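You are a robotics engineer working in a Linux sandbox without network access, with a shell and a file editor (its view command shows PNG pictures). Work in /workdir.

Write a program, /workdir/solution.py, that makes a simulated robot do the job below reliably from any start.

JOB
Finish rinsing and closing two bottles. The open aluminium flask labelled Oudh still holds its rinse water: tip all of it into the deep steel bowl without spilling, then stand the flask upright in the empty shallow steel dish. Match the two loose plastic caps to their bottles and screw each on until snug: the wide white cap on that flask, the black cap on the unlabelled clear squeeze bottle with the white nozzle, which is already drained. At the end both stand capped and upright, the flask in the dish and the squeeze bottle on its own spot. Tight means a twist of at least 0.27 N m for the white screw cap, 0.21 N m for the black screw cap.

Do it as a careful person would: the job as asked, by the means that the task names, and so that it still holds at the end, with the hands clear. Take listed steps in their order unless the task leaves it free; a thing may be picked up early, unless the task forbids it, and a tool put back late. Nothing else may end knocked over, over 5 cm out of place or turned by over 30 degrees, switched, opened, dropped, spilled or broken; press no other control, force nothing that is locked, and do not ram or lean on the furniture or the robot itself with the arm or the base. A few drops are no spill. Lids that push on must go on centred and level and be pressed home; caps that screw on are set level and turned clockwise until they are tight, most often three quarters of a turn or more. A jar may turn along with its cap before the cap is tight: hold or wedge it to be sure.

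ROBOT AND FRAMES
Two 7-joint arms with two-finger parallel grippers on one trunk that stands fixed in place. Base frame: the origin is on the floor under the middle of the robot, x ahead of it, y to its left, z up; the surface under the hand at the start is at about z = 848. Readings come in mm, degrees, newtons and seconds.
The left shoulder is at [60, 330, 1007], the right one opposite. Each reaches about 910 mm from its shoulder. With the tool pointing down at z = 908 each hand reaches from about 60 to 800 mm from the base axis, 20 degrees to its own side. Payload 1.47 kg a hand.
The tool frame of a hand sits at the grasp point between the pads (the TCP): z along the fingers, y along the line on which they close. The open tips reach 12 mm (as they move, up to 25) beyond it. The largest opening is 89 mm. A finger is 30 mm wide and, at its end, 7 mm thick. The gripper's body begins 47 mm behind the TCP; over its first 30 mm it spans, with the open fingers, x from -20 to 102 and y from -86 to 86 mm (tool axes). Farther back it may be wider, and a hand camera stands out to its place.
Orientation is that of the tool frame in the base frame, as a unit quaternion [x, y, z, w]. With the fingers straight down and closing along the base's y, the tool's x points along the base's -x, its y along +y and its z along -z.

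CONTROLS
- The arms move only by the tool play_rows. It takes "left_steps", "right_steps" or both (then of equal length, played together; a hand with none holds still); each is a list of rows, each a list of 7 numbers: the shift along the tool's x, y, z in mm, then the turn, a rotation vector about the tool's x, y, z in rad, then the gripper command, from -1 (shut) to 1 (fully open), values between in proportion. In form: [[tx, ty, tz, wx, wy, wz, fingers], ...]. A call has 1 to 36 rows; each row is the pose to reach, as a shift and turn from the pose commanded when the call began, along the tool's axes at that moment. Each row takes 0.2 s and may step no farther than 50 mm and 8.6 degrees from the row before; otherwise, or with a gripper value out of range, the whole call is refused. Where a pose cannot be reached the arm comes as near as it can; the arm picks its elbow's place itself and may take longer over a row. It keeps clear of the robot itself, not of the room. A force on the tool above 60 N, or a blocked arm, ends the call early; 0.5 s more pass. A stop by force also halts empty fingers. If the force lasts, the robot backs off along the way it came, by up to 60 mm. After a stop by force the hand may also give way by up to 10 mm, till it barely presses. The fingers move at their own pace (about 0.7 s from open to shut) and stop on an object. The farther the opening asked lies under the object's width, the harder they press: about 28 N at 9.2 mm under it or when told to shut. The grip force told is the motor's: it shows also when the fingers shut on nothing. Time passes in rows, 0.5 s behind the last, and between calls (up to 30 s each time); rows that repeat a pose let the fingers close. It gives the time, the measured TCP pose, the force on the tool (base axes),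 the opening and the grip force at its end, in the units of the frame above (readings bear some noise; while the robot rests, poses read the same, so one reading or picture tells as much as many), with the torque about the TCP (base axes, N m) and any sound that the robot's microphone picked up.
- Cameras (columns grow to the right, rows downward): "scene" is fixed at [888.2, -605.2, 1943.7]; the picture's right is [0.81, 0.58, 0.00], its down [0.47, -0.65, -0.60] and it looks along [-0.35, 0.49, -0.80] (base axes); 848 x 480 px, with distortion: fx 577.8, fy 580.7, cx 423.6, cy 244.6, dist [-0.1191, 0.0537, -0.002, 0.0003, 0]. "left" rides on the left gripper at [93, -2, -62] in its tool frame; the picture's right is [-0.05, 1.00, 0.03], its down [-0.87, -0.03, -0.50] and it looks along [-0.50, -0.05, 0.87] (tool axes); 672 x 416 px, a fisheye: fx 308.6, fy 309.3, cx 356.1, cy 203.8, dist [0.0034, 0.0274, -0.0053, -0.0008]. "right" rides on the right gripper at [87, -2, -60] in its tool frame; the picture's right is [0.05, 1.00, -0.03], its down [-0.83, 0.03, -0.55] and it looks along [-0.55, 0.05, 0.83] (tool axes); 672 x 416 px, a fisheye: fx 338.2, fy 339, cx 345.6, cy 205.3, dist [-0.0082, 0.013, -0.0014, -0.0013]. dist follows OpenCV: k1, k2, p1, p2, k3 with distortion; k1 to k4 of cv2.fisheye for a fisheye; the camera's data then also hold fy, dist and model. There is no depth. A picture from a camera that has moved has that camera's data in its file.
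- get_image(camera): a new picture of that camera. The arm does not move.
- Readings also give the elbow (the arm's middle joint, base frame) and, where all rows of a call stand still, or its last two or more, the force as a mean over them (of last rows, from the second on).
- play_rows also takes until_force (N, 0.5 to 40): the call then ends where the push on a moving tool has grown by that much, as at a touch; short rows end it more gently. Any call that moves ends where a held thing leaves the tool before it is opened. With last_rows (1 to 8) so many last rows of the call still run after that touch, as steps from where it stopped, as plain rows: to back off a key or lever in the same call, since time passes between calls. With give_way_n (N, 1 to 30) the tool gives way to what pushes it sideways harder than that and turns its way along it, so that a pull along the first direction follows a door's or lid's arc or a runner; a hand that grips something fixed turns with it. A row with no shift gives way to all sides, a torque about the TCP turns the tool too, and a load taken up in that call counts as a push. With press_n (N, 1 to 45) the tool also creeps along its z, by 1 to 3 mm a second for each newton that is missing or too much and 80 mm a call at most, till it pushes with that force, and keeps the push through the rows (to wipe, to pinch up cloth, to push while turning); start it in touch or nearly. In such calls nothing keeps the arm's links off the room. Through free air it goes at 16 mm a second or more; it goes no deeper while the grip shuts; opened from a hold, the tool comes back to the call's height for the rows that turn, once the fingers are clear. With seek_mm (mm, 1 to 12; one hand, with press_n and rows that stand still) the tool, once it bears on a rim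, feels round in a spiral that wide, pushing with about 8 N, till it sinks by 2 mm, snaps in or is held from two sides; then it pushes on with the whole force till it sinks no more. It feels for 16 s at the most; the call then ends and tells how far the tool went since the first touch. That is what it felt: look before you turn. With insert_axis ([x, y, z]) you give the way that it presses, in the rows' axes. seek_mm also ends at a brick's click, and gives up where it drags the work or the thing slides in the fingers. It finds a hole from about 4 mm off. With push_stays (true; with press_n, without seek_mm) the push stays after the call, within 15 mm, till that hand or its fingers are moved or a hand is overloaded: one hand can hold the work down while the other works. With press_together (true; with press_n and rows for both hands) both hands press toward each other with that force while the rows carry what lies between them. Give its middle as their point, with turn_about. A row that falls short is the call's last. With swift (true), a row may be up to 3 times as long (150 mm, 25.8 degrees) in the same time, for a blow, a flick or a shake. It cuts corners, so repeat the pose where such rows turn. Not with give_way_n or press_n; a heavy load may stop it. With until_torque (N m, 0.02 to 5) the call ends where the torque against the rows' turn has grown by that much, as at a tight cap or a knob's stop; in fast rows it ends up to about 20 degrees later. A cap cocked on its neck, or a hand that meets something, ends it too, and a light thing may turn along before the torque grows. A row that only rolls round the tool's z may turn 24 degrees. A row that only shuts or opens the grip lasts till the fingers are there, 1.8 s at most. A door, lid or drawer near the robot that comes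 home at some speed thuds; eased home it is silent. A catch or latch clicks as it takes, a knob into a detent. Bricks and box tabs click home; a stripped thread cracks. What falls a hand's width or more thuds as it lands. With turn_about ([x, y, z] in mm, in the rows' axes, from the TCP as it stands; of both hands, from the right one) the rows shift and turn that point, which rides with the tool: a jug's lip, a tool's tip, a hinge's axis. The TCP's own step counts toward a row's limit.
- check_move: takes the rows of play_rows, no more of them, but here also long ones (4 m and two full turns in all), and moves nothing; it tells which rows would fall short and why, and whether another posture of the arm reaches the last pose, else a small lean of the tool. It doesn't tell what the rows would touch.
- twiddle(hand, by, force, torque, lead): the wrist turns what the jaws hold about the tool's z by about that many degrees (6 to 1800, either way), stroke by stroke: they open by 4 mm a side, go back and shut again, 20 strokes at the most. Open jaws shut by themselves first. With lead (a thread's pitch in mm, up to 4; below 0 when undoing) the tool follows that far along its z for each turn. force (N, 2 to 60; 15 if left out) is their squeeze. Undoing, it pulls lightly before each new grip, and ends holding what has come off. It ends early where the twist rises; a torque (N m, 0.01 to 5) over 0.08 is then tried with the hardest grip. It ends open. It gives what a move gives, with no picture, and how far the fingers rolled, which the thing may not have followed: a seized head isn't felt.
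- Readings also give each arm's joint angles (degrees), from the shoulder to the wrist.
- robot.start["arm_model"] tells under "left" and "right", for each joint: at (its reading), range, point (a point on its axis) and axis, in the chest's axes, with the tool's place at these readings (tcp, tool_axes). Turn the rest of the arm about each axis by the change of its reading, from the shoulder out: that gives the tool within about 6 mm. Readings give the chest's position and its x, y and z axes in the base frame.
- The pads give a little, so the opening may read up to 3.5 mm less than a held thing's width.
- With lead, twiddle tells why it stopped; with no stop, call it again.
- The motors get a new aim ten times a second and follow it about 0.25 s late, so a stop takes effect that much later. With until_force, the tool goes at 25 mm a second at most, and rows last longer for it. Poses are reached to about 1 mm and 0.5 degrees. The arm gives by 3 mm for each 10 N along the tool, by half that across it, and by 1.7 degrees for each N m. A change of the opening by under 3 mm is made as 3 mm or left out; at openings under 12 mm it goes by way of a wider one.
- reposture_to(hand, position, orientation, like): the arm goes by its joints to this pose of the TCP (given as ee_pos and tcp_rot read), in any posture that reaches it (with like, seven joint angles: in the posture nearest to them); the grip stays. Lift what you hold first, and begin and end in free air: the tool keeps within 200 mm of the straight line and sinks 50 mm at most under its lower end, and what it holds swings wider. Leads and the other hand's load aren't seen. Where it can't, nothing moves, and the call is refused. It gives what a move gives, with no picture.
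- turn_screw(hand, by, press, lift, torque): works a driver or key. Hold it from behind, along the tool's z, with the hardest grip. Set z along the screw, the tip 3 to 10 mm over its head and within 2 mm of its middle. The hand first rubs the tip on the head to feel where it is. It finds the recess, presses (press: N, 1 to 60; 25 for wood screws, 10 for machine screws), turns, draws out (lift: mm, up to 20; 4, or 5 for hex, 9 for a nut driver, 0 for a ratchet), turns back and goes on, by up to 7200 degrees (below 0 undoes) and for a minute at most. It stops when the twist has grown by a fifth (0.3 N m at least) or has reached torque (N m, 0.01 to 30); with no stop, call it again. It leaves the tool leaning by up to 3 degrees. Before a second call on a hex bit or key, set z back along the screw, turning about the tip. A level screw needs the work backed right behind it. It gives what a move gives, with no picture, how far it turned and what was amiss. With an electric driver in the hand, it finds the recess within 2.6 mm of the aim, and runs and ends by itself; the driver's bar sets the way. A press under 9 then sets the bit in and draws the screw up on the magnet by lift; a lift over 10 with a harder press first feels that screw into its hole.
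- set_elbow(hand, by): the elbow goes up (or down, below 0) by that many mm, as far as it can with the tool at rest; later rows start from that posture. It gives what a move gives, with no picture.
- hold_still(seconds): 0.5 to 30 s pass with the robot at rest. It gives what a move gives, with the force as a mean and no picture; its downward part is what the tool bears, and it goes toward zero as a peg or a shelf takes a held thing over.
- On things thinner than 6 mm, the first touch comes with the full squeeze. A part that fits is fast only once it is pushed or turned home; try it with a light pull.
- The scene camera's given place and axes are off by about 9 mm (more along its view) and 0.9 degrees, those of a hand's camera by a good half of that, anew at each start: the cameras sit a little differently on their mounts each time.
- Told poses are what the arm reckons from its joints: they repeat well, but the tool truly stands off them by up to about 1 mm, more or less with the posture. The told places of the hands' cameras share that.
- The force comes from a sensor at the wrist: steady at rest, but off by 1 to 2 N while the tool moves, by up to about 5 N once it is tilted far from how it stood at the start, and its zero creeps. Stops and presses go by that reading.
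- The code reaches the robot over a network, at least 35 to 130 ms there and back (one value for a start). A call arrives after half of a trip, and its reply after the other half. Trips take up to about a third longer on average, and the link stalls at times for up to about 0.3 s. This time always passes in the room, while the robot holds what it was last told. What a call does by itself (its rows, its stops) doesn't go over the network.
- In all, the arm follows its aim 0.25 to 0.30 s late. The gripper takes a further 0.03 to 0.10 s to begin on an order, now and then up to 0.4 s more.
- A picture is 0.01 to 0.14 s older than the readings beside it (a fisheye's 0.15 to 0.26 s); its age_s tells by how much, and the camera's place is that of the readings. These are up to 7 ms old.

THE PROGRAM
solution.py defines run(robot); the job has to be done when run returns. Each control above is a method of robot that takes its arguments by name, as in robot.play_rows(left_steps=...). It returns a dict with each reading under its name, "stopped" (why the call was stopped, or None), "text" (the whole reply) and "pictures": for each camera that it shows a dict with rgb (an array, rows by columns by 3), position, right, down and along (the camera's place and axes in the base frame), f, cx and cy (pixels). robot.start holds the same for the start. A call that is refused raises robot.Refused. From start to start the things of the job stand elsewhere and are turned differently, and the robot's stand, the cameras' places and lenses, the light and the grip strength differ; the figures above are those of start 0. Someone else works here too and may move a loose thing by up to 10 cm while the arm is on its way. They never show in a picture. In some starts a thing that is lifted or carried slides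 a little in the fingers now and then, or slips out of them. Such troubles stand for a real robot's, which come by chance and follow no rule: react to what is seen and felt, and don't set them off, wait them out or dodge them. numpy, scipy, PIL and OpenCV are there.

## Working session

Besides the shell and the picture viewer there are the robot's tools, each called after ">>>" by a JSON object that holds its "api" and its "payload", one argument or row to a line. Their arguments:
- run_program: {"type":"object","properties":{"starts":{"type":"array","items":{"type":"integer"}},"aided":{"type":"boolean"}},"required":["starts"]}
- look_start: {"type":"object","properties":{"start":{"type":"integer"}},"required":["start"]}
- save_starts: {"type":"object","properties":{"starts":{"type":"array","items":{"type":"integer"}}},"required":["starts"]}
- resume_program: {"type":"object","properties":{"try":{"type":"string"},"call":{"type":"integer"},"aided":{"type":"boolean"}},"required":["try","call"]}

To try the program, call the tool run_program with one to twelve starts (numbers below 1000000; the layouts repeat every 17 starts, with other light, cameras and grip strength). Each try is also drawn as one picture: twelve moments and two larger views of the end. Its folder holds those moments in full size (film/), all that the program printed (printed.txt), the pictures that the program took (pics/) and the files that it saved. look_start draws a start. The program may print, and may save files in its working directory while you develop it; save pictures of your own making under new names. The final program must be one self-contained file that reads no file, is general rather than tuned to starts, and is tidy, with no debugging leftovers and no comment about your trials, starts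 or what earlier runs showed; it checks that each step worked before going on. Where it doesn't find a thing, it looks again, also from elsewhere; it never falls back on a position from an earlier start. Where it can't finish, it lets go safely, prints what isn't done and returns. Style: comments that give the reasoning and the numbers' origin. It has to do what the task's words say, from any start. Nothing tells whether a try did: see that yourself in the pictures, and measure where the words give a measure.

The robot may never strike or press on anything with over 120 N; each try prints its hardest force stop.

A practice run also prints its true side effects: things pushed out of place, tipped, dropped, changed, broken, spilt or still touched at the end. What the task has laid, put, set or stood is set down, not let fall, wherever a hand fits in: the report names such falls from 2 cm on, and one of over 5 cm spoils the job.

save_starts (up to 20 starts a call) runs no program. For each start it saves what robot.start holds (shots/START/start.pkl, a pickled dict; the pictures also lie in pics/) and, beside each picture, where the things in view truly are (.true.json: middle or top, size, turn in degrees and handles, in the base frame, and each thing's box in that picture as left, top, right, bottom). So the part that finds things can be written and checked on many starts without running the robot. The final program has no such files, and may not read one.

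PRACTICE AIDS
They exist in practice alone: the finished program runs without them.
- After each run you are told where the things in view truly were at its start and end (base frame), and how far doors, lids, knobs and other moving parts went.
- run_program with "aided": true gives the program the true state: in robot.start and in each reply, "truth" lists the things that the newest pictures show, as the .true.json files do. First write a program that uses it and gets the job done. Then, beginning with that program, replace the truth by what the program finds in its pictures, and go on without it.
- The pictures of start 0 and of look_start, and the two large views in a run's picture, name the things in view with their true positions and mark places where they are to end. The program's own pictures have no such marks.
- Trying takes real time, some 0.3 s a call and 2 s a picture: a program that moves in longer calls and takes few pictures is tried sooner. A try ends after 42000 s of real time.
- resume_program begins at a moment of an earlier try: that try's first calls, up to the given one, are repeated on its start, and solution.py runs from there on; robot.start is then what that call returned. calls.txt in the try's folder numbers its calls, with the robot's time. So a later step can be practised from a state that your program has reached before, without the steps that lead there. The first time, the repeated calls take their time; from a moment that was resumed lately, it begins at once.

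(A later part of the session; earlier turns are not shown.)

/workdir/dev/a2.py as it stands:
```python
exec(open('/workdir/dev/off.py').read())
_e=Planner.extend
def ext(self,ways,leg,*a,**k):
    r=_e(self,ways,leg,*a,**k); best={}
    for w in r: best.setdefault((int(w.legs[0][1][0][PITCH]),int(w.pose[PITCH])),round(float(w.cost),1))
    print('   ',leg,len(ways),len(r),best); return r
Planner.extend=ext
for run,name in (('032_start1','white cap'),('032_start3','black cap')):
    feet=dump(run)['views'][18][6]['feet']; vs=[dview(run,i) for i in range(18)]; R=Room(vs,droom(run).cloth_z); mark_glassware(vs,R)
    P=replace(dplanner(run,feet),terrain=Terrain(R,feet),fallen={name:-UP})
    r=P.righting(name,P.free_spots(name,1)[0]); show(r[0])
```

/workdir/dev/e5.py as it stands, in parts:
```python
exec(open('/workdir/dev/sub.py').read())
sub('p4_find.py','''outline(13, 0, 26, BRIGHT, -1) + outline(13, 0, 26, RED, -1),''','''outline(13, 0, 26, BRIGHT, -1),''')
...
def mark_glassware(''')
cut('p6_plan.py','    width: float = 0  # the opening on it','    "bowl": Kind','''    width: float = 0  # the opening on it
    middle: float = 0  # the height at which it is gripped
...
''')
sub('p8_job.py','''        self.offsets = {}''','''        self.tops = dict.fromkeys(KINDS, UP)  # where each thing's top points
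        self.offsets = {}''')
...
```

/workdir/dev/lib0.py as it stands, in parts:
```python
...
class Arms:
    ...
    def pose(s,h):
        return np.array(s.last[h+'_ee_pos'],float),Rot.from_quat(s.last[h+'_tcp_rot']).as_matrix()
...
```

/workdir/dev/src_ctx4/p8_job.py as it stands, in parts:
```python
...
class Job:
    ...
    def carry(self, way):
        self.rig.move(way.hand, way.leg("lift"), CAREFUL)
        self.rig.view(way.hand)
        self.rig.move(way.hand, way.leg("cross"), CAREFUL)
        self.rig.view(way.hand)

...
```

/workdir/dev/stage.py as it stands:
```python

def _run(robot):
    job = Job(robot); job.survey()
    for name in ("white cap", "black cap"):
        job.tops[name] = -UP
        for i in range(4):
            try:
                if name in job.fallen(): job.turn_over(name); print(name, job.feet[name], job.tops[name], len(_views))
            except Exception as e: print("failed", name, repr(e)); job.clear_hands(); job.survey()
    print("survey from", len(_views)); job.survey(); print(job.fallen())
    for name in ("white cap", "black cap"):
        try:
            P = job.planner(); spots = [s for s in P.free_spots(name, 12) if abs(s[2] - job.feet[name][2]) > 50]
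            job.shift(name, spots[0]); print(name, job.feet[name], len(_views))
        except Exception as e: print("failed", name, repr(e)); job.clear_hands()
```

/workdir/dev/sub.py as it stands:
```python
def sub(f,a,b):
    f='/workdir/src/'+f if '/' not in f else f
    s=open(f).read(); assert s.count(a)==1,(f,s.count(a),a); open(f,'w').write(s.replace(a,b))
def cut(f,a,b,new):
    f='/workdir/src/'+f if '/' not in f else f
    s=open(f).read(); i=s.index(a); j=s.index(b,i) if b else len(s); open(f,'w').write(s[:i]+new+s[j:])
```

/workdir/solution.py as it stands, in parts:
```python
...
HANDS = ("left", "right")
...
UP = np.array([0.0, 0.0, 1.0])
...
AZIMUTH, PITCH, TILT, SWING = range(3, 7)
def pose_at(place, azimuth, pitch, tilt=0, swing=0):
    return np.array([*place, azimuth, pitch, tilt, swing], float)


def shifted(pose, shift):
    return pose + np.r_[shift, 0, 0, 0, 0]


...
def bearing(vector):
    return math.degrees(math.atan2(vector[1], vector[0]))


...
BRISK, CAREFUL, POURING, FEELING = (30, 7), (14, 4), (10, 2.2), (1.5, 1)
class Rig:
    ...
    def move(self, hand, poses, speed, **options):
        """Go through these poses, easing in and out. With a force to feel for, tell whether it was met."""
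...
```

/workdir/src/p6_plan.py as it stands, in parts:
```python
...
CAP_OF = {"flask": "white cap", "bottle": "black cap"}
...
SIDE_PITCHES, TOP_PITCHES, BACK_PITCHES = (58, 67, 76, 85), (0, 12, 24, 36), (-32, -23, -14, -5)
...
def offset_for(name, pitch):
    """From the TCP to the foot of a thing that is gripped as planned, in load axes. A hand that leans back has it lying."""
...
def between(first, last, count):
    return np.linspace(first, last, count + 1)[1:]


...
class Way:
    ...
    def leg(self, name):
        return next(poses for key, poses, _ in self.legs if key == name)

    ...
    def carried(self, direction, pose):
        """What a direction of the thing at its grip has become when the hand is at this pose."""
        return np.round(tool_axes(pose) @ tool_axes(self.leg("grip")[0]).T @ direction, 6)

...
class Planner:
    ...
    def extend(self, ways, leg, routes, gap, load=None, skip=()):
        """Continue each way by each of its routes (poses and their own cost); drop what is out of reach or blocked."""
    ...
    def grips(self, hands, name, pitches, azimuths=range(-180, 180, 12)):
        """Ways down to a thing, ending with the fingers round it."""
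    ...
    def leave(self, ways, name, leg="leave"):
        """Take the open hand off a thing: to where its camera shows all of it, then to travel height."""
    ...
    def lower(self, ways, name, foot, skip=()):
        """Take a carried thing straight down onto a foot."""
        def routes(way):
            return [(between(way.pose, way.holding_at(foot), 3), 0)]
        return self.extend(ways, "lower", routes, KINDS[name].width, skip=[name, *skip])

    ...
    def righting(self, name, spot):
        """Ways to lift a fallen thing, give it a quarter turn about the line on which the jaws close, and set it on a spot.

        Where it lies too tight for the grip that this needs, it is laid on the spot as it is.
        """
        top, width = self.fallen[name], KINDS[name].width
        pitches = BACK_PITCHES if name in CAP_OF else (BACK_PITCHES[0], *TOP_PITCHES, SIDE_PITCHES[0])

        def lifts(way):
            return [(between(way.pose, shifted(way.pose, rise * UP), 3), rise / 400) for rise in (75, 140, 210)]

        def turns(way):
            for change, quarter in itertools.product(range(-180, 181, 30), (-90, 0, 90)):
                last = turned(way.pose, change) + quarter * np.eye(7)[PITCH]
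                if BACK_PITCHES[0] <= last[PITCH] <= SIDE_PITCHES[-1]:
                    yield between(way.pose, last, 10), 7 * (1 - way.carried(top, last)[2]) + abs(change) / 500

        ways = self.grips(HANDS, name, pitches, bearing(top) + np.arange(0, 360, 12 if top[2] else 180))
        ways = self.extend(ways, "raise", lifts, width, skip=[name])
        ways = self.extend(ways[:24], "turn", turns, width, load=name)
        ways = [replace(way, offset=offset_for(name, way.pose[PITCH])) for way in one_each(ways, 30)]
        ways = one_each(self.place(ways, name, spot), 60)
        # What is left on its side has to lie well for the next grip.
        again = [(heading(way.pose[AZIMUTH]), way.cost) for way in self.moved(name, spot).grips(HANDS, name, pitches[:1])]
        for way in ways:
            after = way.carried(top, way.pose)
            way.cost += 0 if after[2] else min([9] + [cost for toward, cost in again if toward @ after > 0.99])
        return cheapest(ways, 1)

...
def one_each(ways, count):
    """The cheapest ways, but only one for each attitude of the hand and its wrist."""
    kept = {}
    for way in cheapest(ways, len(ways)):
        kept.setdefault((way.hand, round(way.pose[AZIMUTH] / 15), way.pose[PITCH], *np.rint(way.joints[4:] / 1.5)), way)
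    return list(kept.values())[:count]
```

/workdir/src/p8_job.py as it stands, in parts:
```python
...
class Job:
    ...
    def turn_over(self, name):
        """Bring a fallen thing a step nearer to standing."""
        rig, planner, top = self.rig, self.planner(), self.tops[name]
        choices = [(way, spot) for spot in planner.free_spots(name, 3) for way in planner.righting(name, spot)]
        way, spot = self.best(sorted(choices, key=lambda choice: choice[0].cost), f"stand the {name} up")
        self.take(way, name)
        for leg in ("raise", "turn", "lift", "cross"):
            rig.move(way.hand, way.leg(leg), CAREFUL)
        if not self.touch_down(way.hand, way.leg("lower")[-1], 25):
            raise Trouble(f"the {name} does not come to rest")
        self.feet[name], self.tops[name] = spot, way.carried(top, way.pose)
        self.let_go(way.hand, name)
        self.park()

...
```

```bash
cd /workdir && cat > dev/e6.py <<'E'
exec(open('/workdir/dev/sub.py').read())
cut('p6_plan.py','''        pitches = BACK_PITCHES if name in CAP_OF''','''        # What is left on its side''','''        pitches = BACK_PITCHES if name in CAP_OF else (BACK_PITCHES[0], *TOP_PITCHES[1::2], SIDE_PITCHES[0])

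        def lifts(way):
            return [(between(way.pose, shifted(way.pose, rise * UP), 3), rise / 400) for rise in (80, 150, 230)]

        def crossings(way):
            for change, quarter in itertools.product(range(-180, 181, 36), (-90, 0, 90)):
                last = pose_at((*spot[:2], way.pose[2]), way.pose[AZIMUTH] + change, way.pose[PITCH] + quarter)
                if BACK_PITCHES[0] <= last[PITCH] <= max(SIDE_PITCHES if name in CAP_OF else pitches):
                    yield between(way.pose, last, 10), 7 * (1 - way.carried(top, last)[2]) + abs(change) / 500

        ways = self.grips(HANDS, name, pitches, bearing(top) + np.arange(0, 360, 24 if top[2] else 180))
        ways = self.extend(one_each(ways, 60), "lift", lifts, width, skip=[name])
        ways = self.extend(ways, "cross", crossings, width, load=name)
        ways = [replace(way, offset=offset_for(name, way.pose[PITCH])) for way in ways[:100]]
        ways = self.leave(self.lower(ways, name, spot), name)
''')
sub('p8_job.py','for leg in ("raise", "turn", "lift", "cross"):\n            rig.move(way.hand, way.leg(leg), CAREFUL)','rig.move(way.hand, way.leg("lift"), CAREFUL)\n        rig.move(way.hand, way.leg("cross"), CAREFUL)')
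E
python dev/e6.py; time python dev/a2.py | grep "cross\|cost" | cut -c1-330; sed -i 's/for i in range(4):/for i in range(3):/' dev/stage.py; dev/build.sh && cat dev/stage.py >> solution.py
```

```text
    cross 50 151 {(-32, 58): 13.9, (12, 12): 16.7, (36, 36): 18.2, (-32, -32): 20.4, (58, -32): 25.1, (58, 58): 32.1}
  left cost 17.40 grip [747, 163, 739, -36, 12, 0, 0] | approach [669, 182, 1087, -36, 12, 0, 0] | lift [747, 163, 969, -36, 12, 0, 0] | cross [480, 0, 969, 0, 12, 0, 0] | lower [476, 0, 867, 0, 12, 0, 0] | leave [476, 0, 1087, 0, 12, 0, 0]
    cross 62 651 {(58, -32): 7.8, (-32, 58): 8.4, (58, 58): 14.8, (36, 36): 14.9, (-32, -32): 14.9}
  left cost 9.19 grip [782, 73, 880, -60, 58, 0, 0] | approach [747, 134, 1101, -60, 58, 0, 0] | lift [782, 73, 1030, -60, 58, 0, 0] | cross [452, 0, 1030, -60, -32, 0, 0] | lower [457, -9, 756, -60, -32, 0, 0] | leave [396, 43, 1101, -60, -32, 0, 0]
1781 solution.py
real	0m19.083s
user	0m18.899s
sys	0m0.384s
```

>>> {"api": "run_program", "payload": {
  "starts": [1,3]
}}

```text
start 1: the program ran to its end; ended at 678 s after 337 calls; force stops 0; side effects: none; picture: runs/033_start1/film.png
truly, at the start (base frame, mm): aluminium flask middle [740.0, 70.0, 769.0], turned 97.0 degrees; steel wash bowl middle [705.0, -69.0, 741.0], turned -71.0 degrees; steel drip dish middle [852.0, 63.0, 717.0], turned 97.0 degrees; plain plastic bottle middle [459.0, -185.0, 884.0], turned 97.0 degrees; white nozzle middle [459.0, -185.0, 930.0], turned 97.0 degrees; roll-on bottle middle [386.0, -3.0, 871.0], turned 97.0 degrees; roller plug middle [423.0, -99.0, 844.0], turned -37.0 degrees; black screw cap middle [534.0, -227.0, 851.0], turned 97.0 degrees; oil pump middle [331.0, 408.0, 897.0], slid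 to -0.0 (shut 0.0, open 13.0); glass stirring rod middle [382.0, 271.0, 767.0], turned 131.0 degrees; atomiser button middle [523.0, 314.0, 806.0], slid to -0.0 (shut 0.0, open 6.0); steel tumbler middle [392.0, 260.0, 743.0], turned 131.0 degrees
truly, at the end (base frame, mm): aluminium flask middle [740.0, 70.0, 769.0], turned 97.0 degrees; steel wash bowl middle [705.0, -69.0, 741.0], turned -71.0 degrees; steel drip dish middle [852.0, 63.0, 717.0], turned 97.0 degrees; plain plastic bottle middle [459.0, -185.0, 884.0], turned 97.0 degrees; oil pump middle [331.0, 408.0, 897.0], slid to -0.0 (shut 0.0, open 13.0); white nozzle middle [459.0, -185.0, 930.0], turned 97.0 degrees; pump bottle middle [317.0, 407.0, 790.0], turned 97.0 degrees; glass stirring rod middle [382.0, 271.0, 767.0], turned 131.0 degrees; atomiser button middle [523.0, 314.0, 806.0], slid to -0.0 (shut 0.0, open 6.0); gift case lid middle [316.0, 559.0, 744.0], turned to -0.0 degrees (shut 0.0, open 105.0); steel tumbler middle [392.0, 260.0, 743.0], turned 131.0 degrees; roller plug middle [423.0, -99.0, 844.0], turned -37.0 degrees
truly, parts that move: oil pump slides from 0 (shut) to 13 (open) mm: -0 at the start, -0 to -0 on the way, -0 at the end; atomiser button slides from 0 (shut) to 6 (open) mm: -0 at the start, -0 to -0 on the way, -0 at the end; kitchen scale tare button slides from 0 (shut) to 2 (open) mm: -0 at the start, -0 to -0 on the way, -0 at the end; gift case lid turns from 0 (shut) to 105 (open) degrees: -0 at the start, -0 to -0 on the way, -0 at the end; syringe plunger slides from 0 (shut) to 58 (open) mm: -0 at the start, -0 to -0 on the way, -0 at the end
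white cap [499.6 -68.3 837.2] [-0.  0. -1.] 20
white cap [511.  -48.  837.2] [1.  0.1 0. ] 22
failed white cap Trouble('the white cap is not to be seen near where it was')
black cap [516.  -97.  836.9] [ 0.4 -0.9  0. ] 43
failed black cap Trouble('the black cap stands 19 mm from where it was')
black cap [481.   -2.  837.3] [ 0.2 -1.   0. ] 64
survey from 64
{'black cap': array([ 0.2, -1. ,  0. ])}
failed white cap Trouble('there is no free way to move the white cap')
failed black cap Trouble('the left hand does not hold the black cap: its opening reads 30 mm')
robot 678 s, cpu 157 s, 344 MB

start 3: the program ran to its end; ended at 408 s after 197 calls; force stops 0; side effects: none; picture: runs/033_start3/film.png
truly, at the start (base frame, mm): aluminium flask middle [534.0, -194.0, 784.0], turned -94.0 degrees; steel wash bowl middle [618.0, -90.0, 756.0], turned -107.0 degrees; steel drip dish middle [425.0, -167.0, 732.0], turned -94.0 degrees; plain plastic bottle middle [858.0, 4.0, 899.0], turned -94.0 degrees
truly, at the end (base frame, mm): aluminium flask middle [534.0, -194.0, 784.0], turned -94.0 degrees; steel wash bowl middle [618.0, -90.0, 756.0], turned -107.0 degrees; steel drip dish middle [425.0, -167.0, 732.0], turned -94.0 degrees; plain plastic bottle middle [858.0, 4.0, 899.0], turned -94.0 degrees
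truly, parts that move: syringe plunger slides from 0 (shut) to 58 (open) mm: -0 at the start, -0 to -0 on the way, -0 at the end; atomiser button slides from 0 (shut) to 6 (open) mm: -0 at the start, -0 to -0 on the way, -0 at the end; oil pump slides from 0 (shut) to 13 (open) mm: -0 at the start, -0 to -0 on the way, -0 at the end
white cap [455.   -6.  723.6] [ 0.3 -1.   0. ] 20
white cap [397.1  46.8 723.6] [-0.  0.  1.] 22
black cap [422.  -36.  723.6] [0.6 0.8 0. ] 24
black cap [421.4 -37.5 723.6] [-0.  0.  1.] 26
survey from 26
{}
failed white cap IndexError('list index out of range')
EXCEPTION Traceback (most recent call last):
  File "solution.py", line 1795, in _run
    job.shift(name, spots[0]); print(name, job.feet[name], len(_views))
                    ~~~~~^^^
IndexError: list index out of range

failed black cap IndexError('list index out of range')
EXCEPTION Traceback (most recent call last):
  File "solution.py", line 1795, in _run
    job.shift(name, spots[0]); print(name, job.feet[name], len(_views))
                    ~~~~~^^^
IndexError: list index out of range

robot 408 s, cpu 89 s, 313 MB
```

```bash
cd /workdir; ls; ls src dev; wc -l src/*; cat dev/build.sh; cat src/p1*; cat src/p2*
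```

```text
dev
m.png
m0.png
m1.png
m2.png
pics
runs
shots
solution.py
src
start0
tab.py
dev:
a1.py
a2.py
a3.py
a4.py
a5.py
a6.py
a7.py
a8.py
a9.py
arr.py
b1.py
b2.py
bk.pkl
build.sh
cal0.pkl
cal1.pkl
cal11.pkl
cal13.pkl
cal2.pkl
cal3.pkl
cal4.pkl
cal7.pkl
com.py
dbg.py
e1.py
e10.py
e2.py
e3.py
e4.py
e5.py
e6.py
e7.py
e8.py
e9.py
fake.py
found0.pkl
found1.pkl
found11.pkl
found13.pkl
found2.pkl
found3.pkl
found4.pkl
found7.pkl
geo.py
glass.pkl
held.py
heldset.pkl
heldset.py
hs.py
kin.py
lg.sh
lib0.py
m.png
m2.png
mont.py
moved.py
off.py
own.py
room0.pkl
room1.pkl
room11.pkl
room13.pkl
room2.pkl
room3.pkl
room4.pkl
room7.pkl
seeks.py
src_ctx4
src_ctx5
src_ctx6
st.py
stage.py
sub.py
t.py
tr.sh
tw.sh
upr.pkl
vol0.npy
vol11.npy
vol2.npy
vol4.npy

src:
p1_head.py
p2_cam.py
p3_room.py
p4_find.py
p5_arm.py
p6_plan.py
p7_rig.py
p8_job.py
   89 src/p1_head.py
  205 src/p2_cam.py
  101 src/p3_room.py
  197 src/p4_find.py
   93 src/p5_arm.py
  409 src/p6_plan.py
  143 src/p7_rig.py
  461 src/p8_job.py
 1698 total
#!/bin/bash
cd /workdir; cat src/p*.py > solution.py; [ "$1" = final ] || cat dev/dbg.py >> solution.py; python -c "import ast;ast.parse(open('/workdir/solution.py').read())"; wc -l solution.py
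"""Empty the flask into the bowl, stand it in the dish, and screw the caps onto flask and squeeze bottle.

The hands' cameras survey the table, calibrate themselves on the patterned cloth that covers the block on it, and
find each thing by its round edges. A model of both arms picks hands, grips and ways that have room. Each bottle is
held by one hand while the other screws; where both cannot reach it, it is closed at a free spot and carried back.
Every step is checked by sight or touch. After any trouble the hands are cleared and the table is surveyed anew.

Lengths are in mm and angles in degrees, in the base frame unless said otherwise.
"""

import contextlib
import itertools
import math
from dataclasses import dataclass, replace

import cv2
import numpy as np
from scipy import ndimage, optimize
from scipy.spatial.distance import cdist
from scipy.spatial.transform import Rotation

HANDS = ("left", "right")
OTHER = {"left": "right", "right": "left"}
SIDE = {"left": 1, "right": -1}
UP = np.array([0.0, 0.0, 1.0])
OPEN = 89


def turn(axis, degrees):
    """Matrices of turns about 'x', 'y' or 'z'."""
    i, j = {"x": (1, 2), "y": (2, 0), "z": (0, 1)}[axis]
    matrix = np.zeros(np.shape(degrees) + (3, 3)) + np.eye(3)
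    matrix[..., i, i] = matrix[..., j, j] = np.cos(np.radians(degrees))
    matrix[..., j, i] = np.sin(np.radians(degrees))
    matrix[..., i, j] = -matrix[..., j, i]
    return matrix


# A pose is seven numbers. After the TCP's place come the azimuth toward which the tool leans and its pitch from
# straight down (the camera is on the upper, far side), then a tilt of hand and load toward (azimuth - swing).
# Straight lines between poses without tilt keep a load upright.
AZIMUTH, PITCH, TILT, SWING = range(3, 7)


def pose_at(place, azimuth, pitch, tilt=0, swing=0):
    return np.array([*place, azimuth, pitch, tilt, swing], float)


def shifted(pose, shift):
    return pose + np.r_[shift, 0, 0, 0, 0]


def turned(pose, change):
    return pose + change * np.eye(7)[AZIMUTH]


def load_axes(pose):
    """Axes of a thing that was gripped upright: x away from the hand, z along the thing."""
    return turn("z", pose[..., AZIMUTH] - pose[..., SWING]) @ turn("y", pose[..., TILT]) @ turn("z", pose[..., SWING])


def tool_axes(pose):
    return load_axes(pose) @ turn("y", -pose[..., PITCH]) * (1, -1, -1)


def heading(azimuth):
    return turn("z", azimuth)[..., 0]


def bearing(vector):
    return math.degrees(math.atan2(vector[1], vector[0]))


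def apart(a, b):
    """Level distance."""
    return np.linalg.norm(a[..., :2] - b[..., :2], axis=-1)


def blur(image, sigma):
    return cv2.GaussianBlur(image.astype(np.float32), (0, 0), sigma)


def morph(mask, operation, size):
    return cv2.morphologyEx(mask.astype(np.uint8), operation, np.ones((size, size), np.uint8)) > 0


def fingertip(gap):
    """How far the fingers end beyond the TCP: they swing on parallel links."""
    return np.interp(gap, [25, 45, 65, 89], [25, 23, 19.5, 12])

class View:
    """One picture of a hand's fisheye camera, with its geometry."""

    def __init__(self, picture, hand, tool, mount, screens):
        """The tool is given as TCP, axes and opening; screens are balls (middles, radii) that hide the room."""
        self.hand, self.tool, self.screens = hand, tool, screens
        self.rgb = np.asarray(picture["rgb"], np.uint8)
        self.grey = self.rgb.mean(2, dtype=np.float32)
        self.f = np.array([picture["f"], picture["fy"]], float)
        self.centre = np.array([picture["cx"], picture["cy"]], float)
        self.dist = np.r_[1.0, picture["dist"]][::-1]
        told = Rotation.from_matrix(np.array([picture[k] for k in ("right", "down", "along")]).T)
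        self.told = np.array(picture["position"], float), told.as_matrix()
        self.remount(mount)
        self.valid = self.free_pixels()
        level = np.log(blur(self.rgb, 1) + 8)
        redness = level[..., 0] - level[..., 1]
        # Colour casts differ from picture to picture, but the cloth is always redder than most of one.
        self.reddish = morph(redness > np.median(redness[self.valid]) + 0.12, cv2.MORPH_CLOSE, 15) & self.valid

    def remount(self, error):
        """Correct the told place by the mount's error: shift (mm) and turn (degrees) in camera axes."""
        place, axes = self.told
        self.place = place + axes @ error[:3]
        self.axes = axes @ Rotation.from_rotvec(np.radians(error[3:])).as_matrix()

    def project(self, points):
        q = (points - self.place) @ self.axes
        r = np.hypot(q[..., 0], q[..., 1]) + 1e-9
        angle = np.minimum(np.arctan2(r, q[..., 2]), 1.4)
        scale = angle * np.polyval(self.dist, angle * angle) / r
        return q[..., :2] * scale[..., None] * self.f + self.centre

    def rays(self, pixels):
        m = (pixels - self.centre) / self.f
        r = np.hypot(m[..., 0], m[..., 1]) + 1e-9
        angle = r
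        for _ in range(6):
            angle = r / np.polyval(self.dist, angle * angle)
        return np.concatenate([m * (np.sin(angle) / r)[..., None], np.cos(angle)[..., None]], -1) @ self.axes.T

    def on_plane(self, pixels, z):
        d = self.rays(pixels)
        return self.place + d * ((z - self.place[2]) / d[..., 2])[..., None]

    def free_pixels(self):
        """1 where a pixel shows the room: inside the lens's circle, and neither an own finger nor a screen."""
        tcp, axes, gap = self.tool
        lit = (blur(self.grey, 1) > 6).astype(np.uint8)
        rows, columns = np.indices(lit.shape)
        inner = np.hypot(columns - self.centre[0], rows - self.centre[1]) < 300
        valid = cv2.erode(lit | inner.astype(np.uint8), np.ones((7, 7), np.uint8))
        pad, link = ((-2, -2), (10, -2), (-2, 45), (14, 45)), ((4, 34), (19, 34), (50, 70), (4, 70))
        for side, part in itertools.product((-1, 1), (pad, link)):
            corners = [(x, side * (gap / 2 + y), fingertip(gap) - z) for x in (-16, 17) for y, z in part]
            hull = cv2.convexHull(self.project(tcp + np.array(corners) @ axes.T).astype(np.int32))
            cv2.fillConvexPoly(valid, hull, 0)
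        for middle, radius in zip(*self.screens):
            sight = middle - self.place
            if sight @ self.axes[:, 2] > 0.2 * np.linalg.norm(sight):
                outline = middle + (radius + 2) * heading(np.arange(0, 360, 24))[:, :2] @ np.linalg.svd(sight[None])[2][1:]
                cv2.fillConvexPoly(valid, self.project(outline).astype(np.int32), 0)
        return valid > 0

    def sample(self, points, *images):
        """The images' values where these points of the room appear (0 outside the picture)."""
        uv = self.project(points).astype(np.float32)
        return [cv2.remap(image.astype(np.float32) if image.dtype == bool else image, uv, None, cv2.INTER_LINEAR)
                for image in images]


class Grid:
    """Square cells over the work area; rows run along x, columns along y."""

    def __init__(self, step, low=(180, -620), high=(1060, 620)):
        self.step, self.low = step, np.array(low, float)
        self.xy = np.stack(np.meshgrid(*[np.arange(a, b, step) for a, b in zip(low, high)], indexing="ij"), -1).astype(float)

    def at(self, z):
        return np.dstack([self.xy, np.broadcast_to(z, self.xy.shape[:2])])


def agreement(views, grid, z, where, scale):
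    """How well the views' texture (finer than scale, in cells) agrees if it lies on the plane z."""
    total, squares, count = 0, 0, 0
    for view, mask in zip(views, where):
        grey, seen = view.sample(grid.at(z), view.grey, mask)
        seen = (seen > 0.99).astype(np.float32)
        level = np.log(grey + 8)
        detail = (level - blur(level * seen, scale) / (blur(seen, scale) + 1e-6)) * seen
        detail /= np.sqrt(blur(detail ** 2, 2 * scale)) + 0.05
        total, squares, count = total + detail, squares + detail ** 2, count + seen
    return (total ** 2 - squares) / np.maximum(count * (count - 1), 30)


def peak_offset(score):
    """Place of a match's peak from the middle of its window, to a fraction of a cell."""
    i, j = np.unravel_index(score.argmax(), score.shape)
    if score[i, j] < 0.6 or min(i, j) == 0 or max(i, j) == len(score) - 1:
        return None
    fine = [(a - c) / (2 * (a - 2 * b + c) - 1e-9) for a, b, c in (score[i - 1:i + 2, j], score[i, j - 1:j + 2])]
    return np.array([i, j]) + fine - len(score) // 2


def cloth_matches(views, places, z, search):
    """For each view: numbers of the patches round these places that it shows, and the pixels where it does."""
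    half = 16
    edge = half + search
    grid = Grid(1, places.min(0) - edge, places.max(0) + edge + 1)
    flat = []
    for view in views:
        grey, seen = view.sample(grid.at(z), view.grey, view.valid)
        # Oblique and far views blur the pattern; 0.4 pixel a millimetre is the least that still matches.
        offset = view.place - grid.at(z)
        sharpness = view.f[0] * offset[..., 2] / (offset ** 2).sum(-1)
        whole = cv2.erode((seen > 0.99).astype(np.uint8), np.ones((2 * half + 1,) * 2, np.uint8))
        flat.append((blur(grey, 0.8), sharpness * whole * (sharpness > 0.4)))
    found = [([], []) for _ in views]
    for number, (i, j) in enumerate((places - grid.low).astype(int)):
        best = int(np.argmax([quality[i, j] for _, quality in flat]))
        patch = flat[best][0][i - half:i + half + 1, j - half:j + half + 1]
        for view, (grey, quality), (numbers, pixels) in zip(views, flat, found):
            if quality[i, j] > 0:
                window = grey[i - edge:i + edge + 1, j - edge:j + edge + 1]
                shift = peak_offset(cv2.matchTemplate(window, patch, cv2.TM_CCOEFF_NORMED))
                if shift is not None:
                    numbers.append(number)
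                    pixels.append(view.project(np.r_[grid.xy[i, j] + shift * grid.step, z]))
    return [(np.array(n, int), np.array(p).reshape(-1, 2)) for n, p in found]


def cloth_area(views, grid, z):
    """Where on the plane z the views agree on a strong pattern in a reddish colour."""
    score = blur(agreement(views, grid, z, [v.reddish for v in views], 20 / grid.step), 15 / grid.step)
    return largest(score > 0.4 * np.percentile(score, 98)), score.sum()


# Outline of an open finger as its camera sees it: the ends of four straight edges, then the way out of the finger.
# Tool axes, y counted from the pad's face: a finger is 30 mm wide and 7 thick, and its tip a good 11 beyond the TCP.
FINGER_EDGES = [((-10, 0, 11.3), (10, 0, 11.3), (0, -1, 0)), ((-15, 0, 6), (-15, 0, -14), (0, -1, 0)),
                ((15, 3, 11.3), (15, 5, 11.3), (0, 0, 1)), ((15, 7, 9), (15, 7, 5), (0, 1, 0))]


def finger_outline(views):
    """Points of the fingers' edges in the room, the pixels where the first view has them, and the normals there."""
    view = views[0]
    tcp, axes, gap = view.tool
    # The fingers are the one thing that stays sharp in the mean of a hand's pictures.
    mean = np.mean([v.grey / np.median(v.grey) for v in views], axis=0)
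    steps = np.arange(-14, 14, 0.25)
    outline = []
    for side, (first, last, out), t in itertools.product((-1, 1), FINGER_EDGES, (0, 0.5, 1)):
        along, out = (axes @ (np.array(d) * (1, side, 1)) for d in (np.subtract(last, first), out))
        point = tcp + axes @ (np.add(first, (0, gap / 2, 0)) * (1, side, 1)) + t * along
        pixel, ahead, outside = view.project(np.array([point, point + 0.1 * along, point + out]))
        normal = (ahead - pixel)[::-1] * (1, -1)
        normal *= np.sign(normal @ (outside - pixel)) / np.linalg.norm(normal)
        profile = ndimage.map_coordinates(mean, (pixel + steps[:, None] * normal).T[::-1], order=1, mode="nearest")
        rise = ndimage.gaussian_filter1d(np.sqrt(profile), 4, order=1)
        outline.append((point, pixel + steps[rise.argmax()] * normal, normal))
    return (view, *map(np.array, zip(*outline)))


def calibrate(views):
    """Mount errors of both cameras and the height of the cloth.

    The cloth's pattern has to agree in all views, which fixes the cameras' turn; the fingers have to show
    where they are, which fixes their place.
    """
    coarse = Grid(5)
    heights = np.arange(780, 920, 5.0)
    z = heights[np.argmax([cloth_area(views, coarse, h)[1] for h in heights])]

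    def apply(state):
        for view in views:
            view.remount(state[:12].reshape(2, 6)[HANDS.index(view.hand)])

    def misfit(state, matches, fingers):
        apply(state)
        places = np.concatenate([v.on_plane(p, state[12])[:, :2] for v, (_, p) in zip(views, matches)])
        numbers = np.concatenate([n for n, _ in matches])
        means = np.stack([np.bincount(numbers, c) for c in places.T], 1) / np.maximum(np.bincount(numbers), 1)[:, None]
        outlines = [3 * ((pixels - v.project(points)) * normals).sum(1) for v, points, pixels, normals in fingers]
        # The task's 5 mm and 0.5 degrees hold back what the pictures leave open.
        return np.concatenate([(places - means[numbers]).ravel(), *outlines, state[:12] / np.repeat([5, 0.5] * 2, 3)])

    state, fingers = np.r_[np.zeros(12), z], []
    for search, tolerance in ((18, 2.0), (6, 1.0), (4, 0.7)):
        area = cloth_area(views, coarse, state[12])[0]
        matches = cloth_matches(views, coarse.xy[::4, ::4][area[::4, ::4]], state[12], search)
        fit = optimize.least_squares(misfit, state, args=(matches, fingers), loss="soft_l1", f_scale=tolerance, max_nfev=30)
        state = fit.x
        apply(state)
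        fingers = [finger_outline([v for v in views if v.hand == hand]) for hand in HANDS]
    for view in views:
        view.valid = view.free_pixels()
    return dict(zip(HANDS, state[:12].reshape(2, 6))), state[12], np.median(np.abs(fit.fun))


def largest(mask):
    """The largest connected part of a mask, its holes filled."""
    labels, count = ndimage.label(mask)
    return ndimage.binary_fill_holes(labels == 1 + np.argmax(np.bincount(labels.ravel(), minlength=count + 2)[1:]))
```

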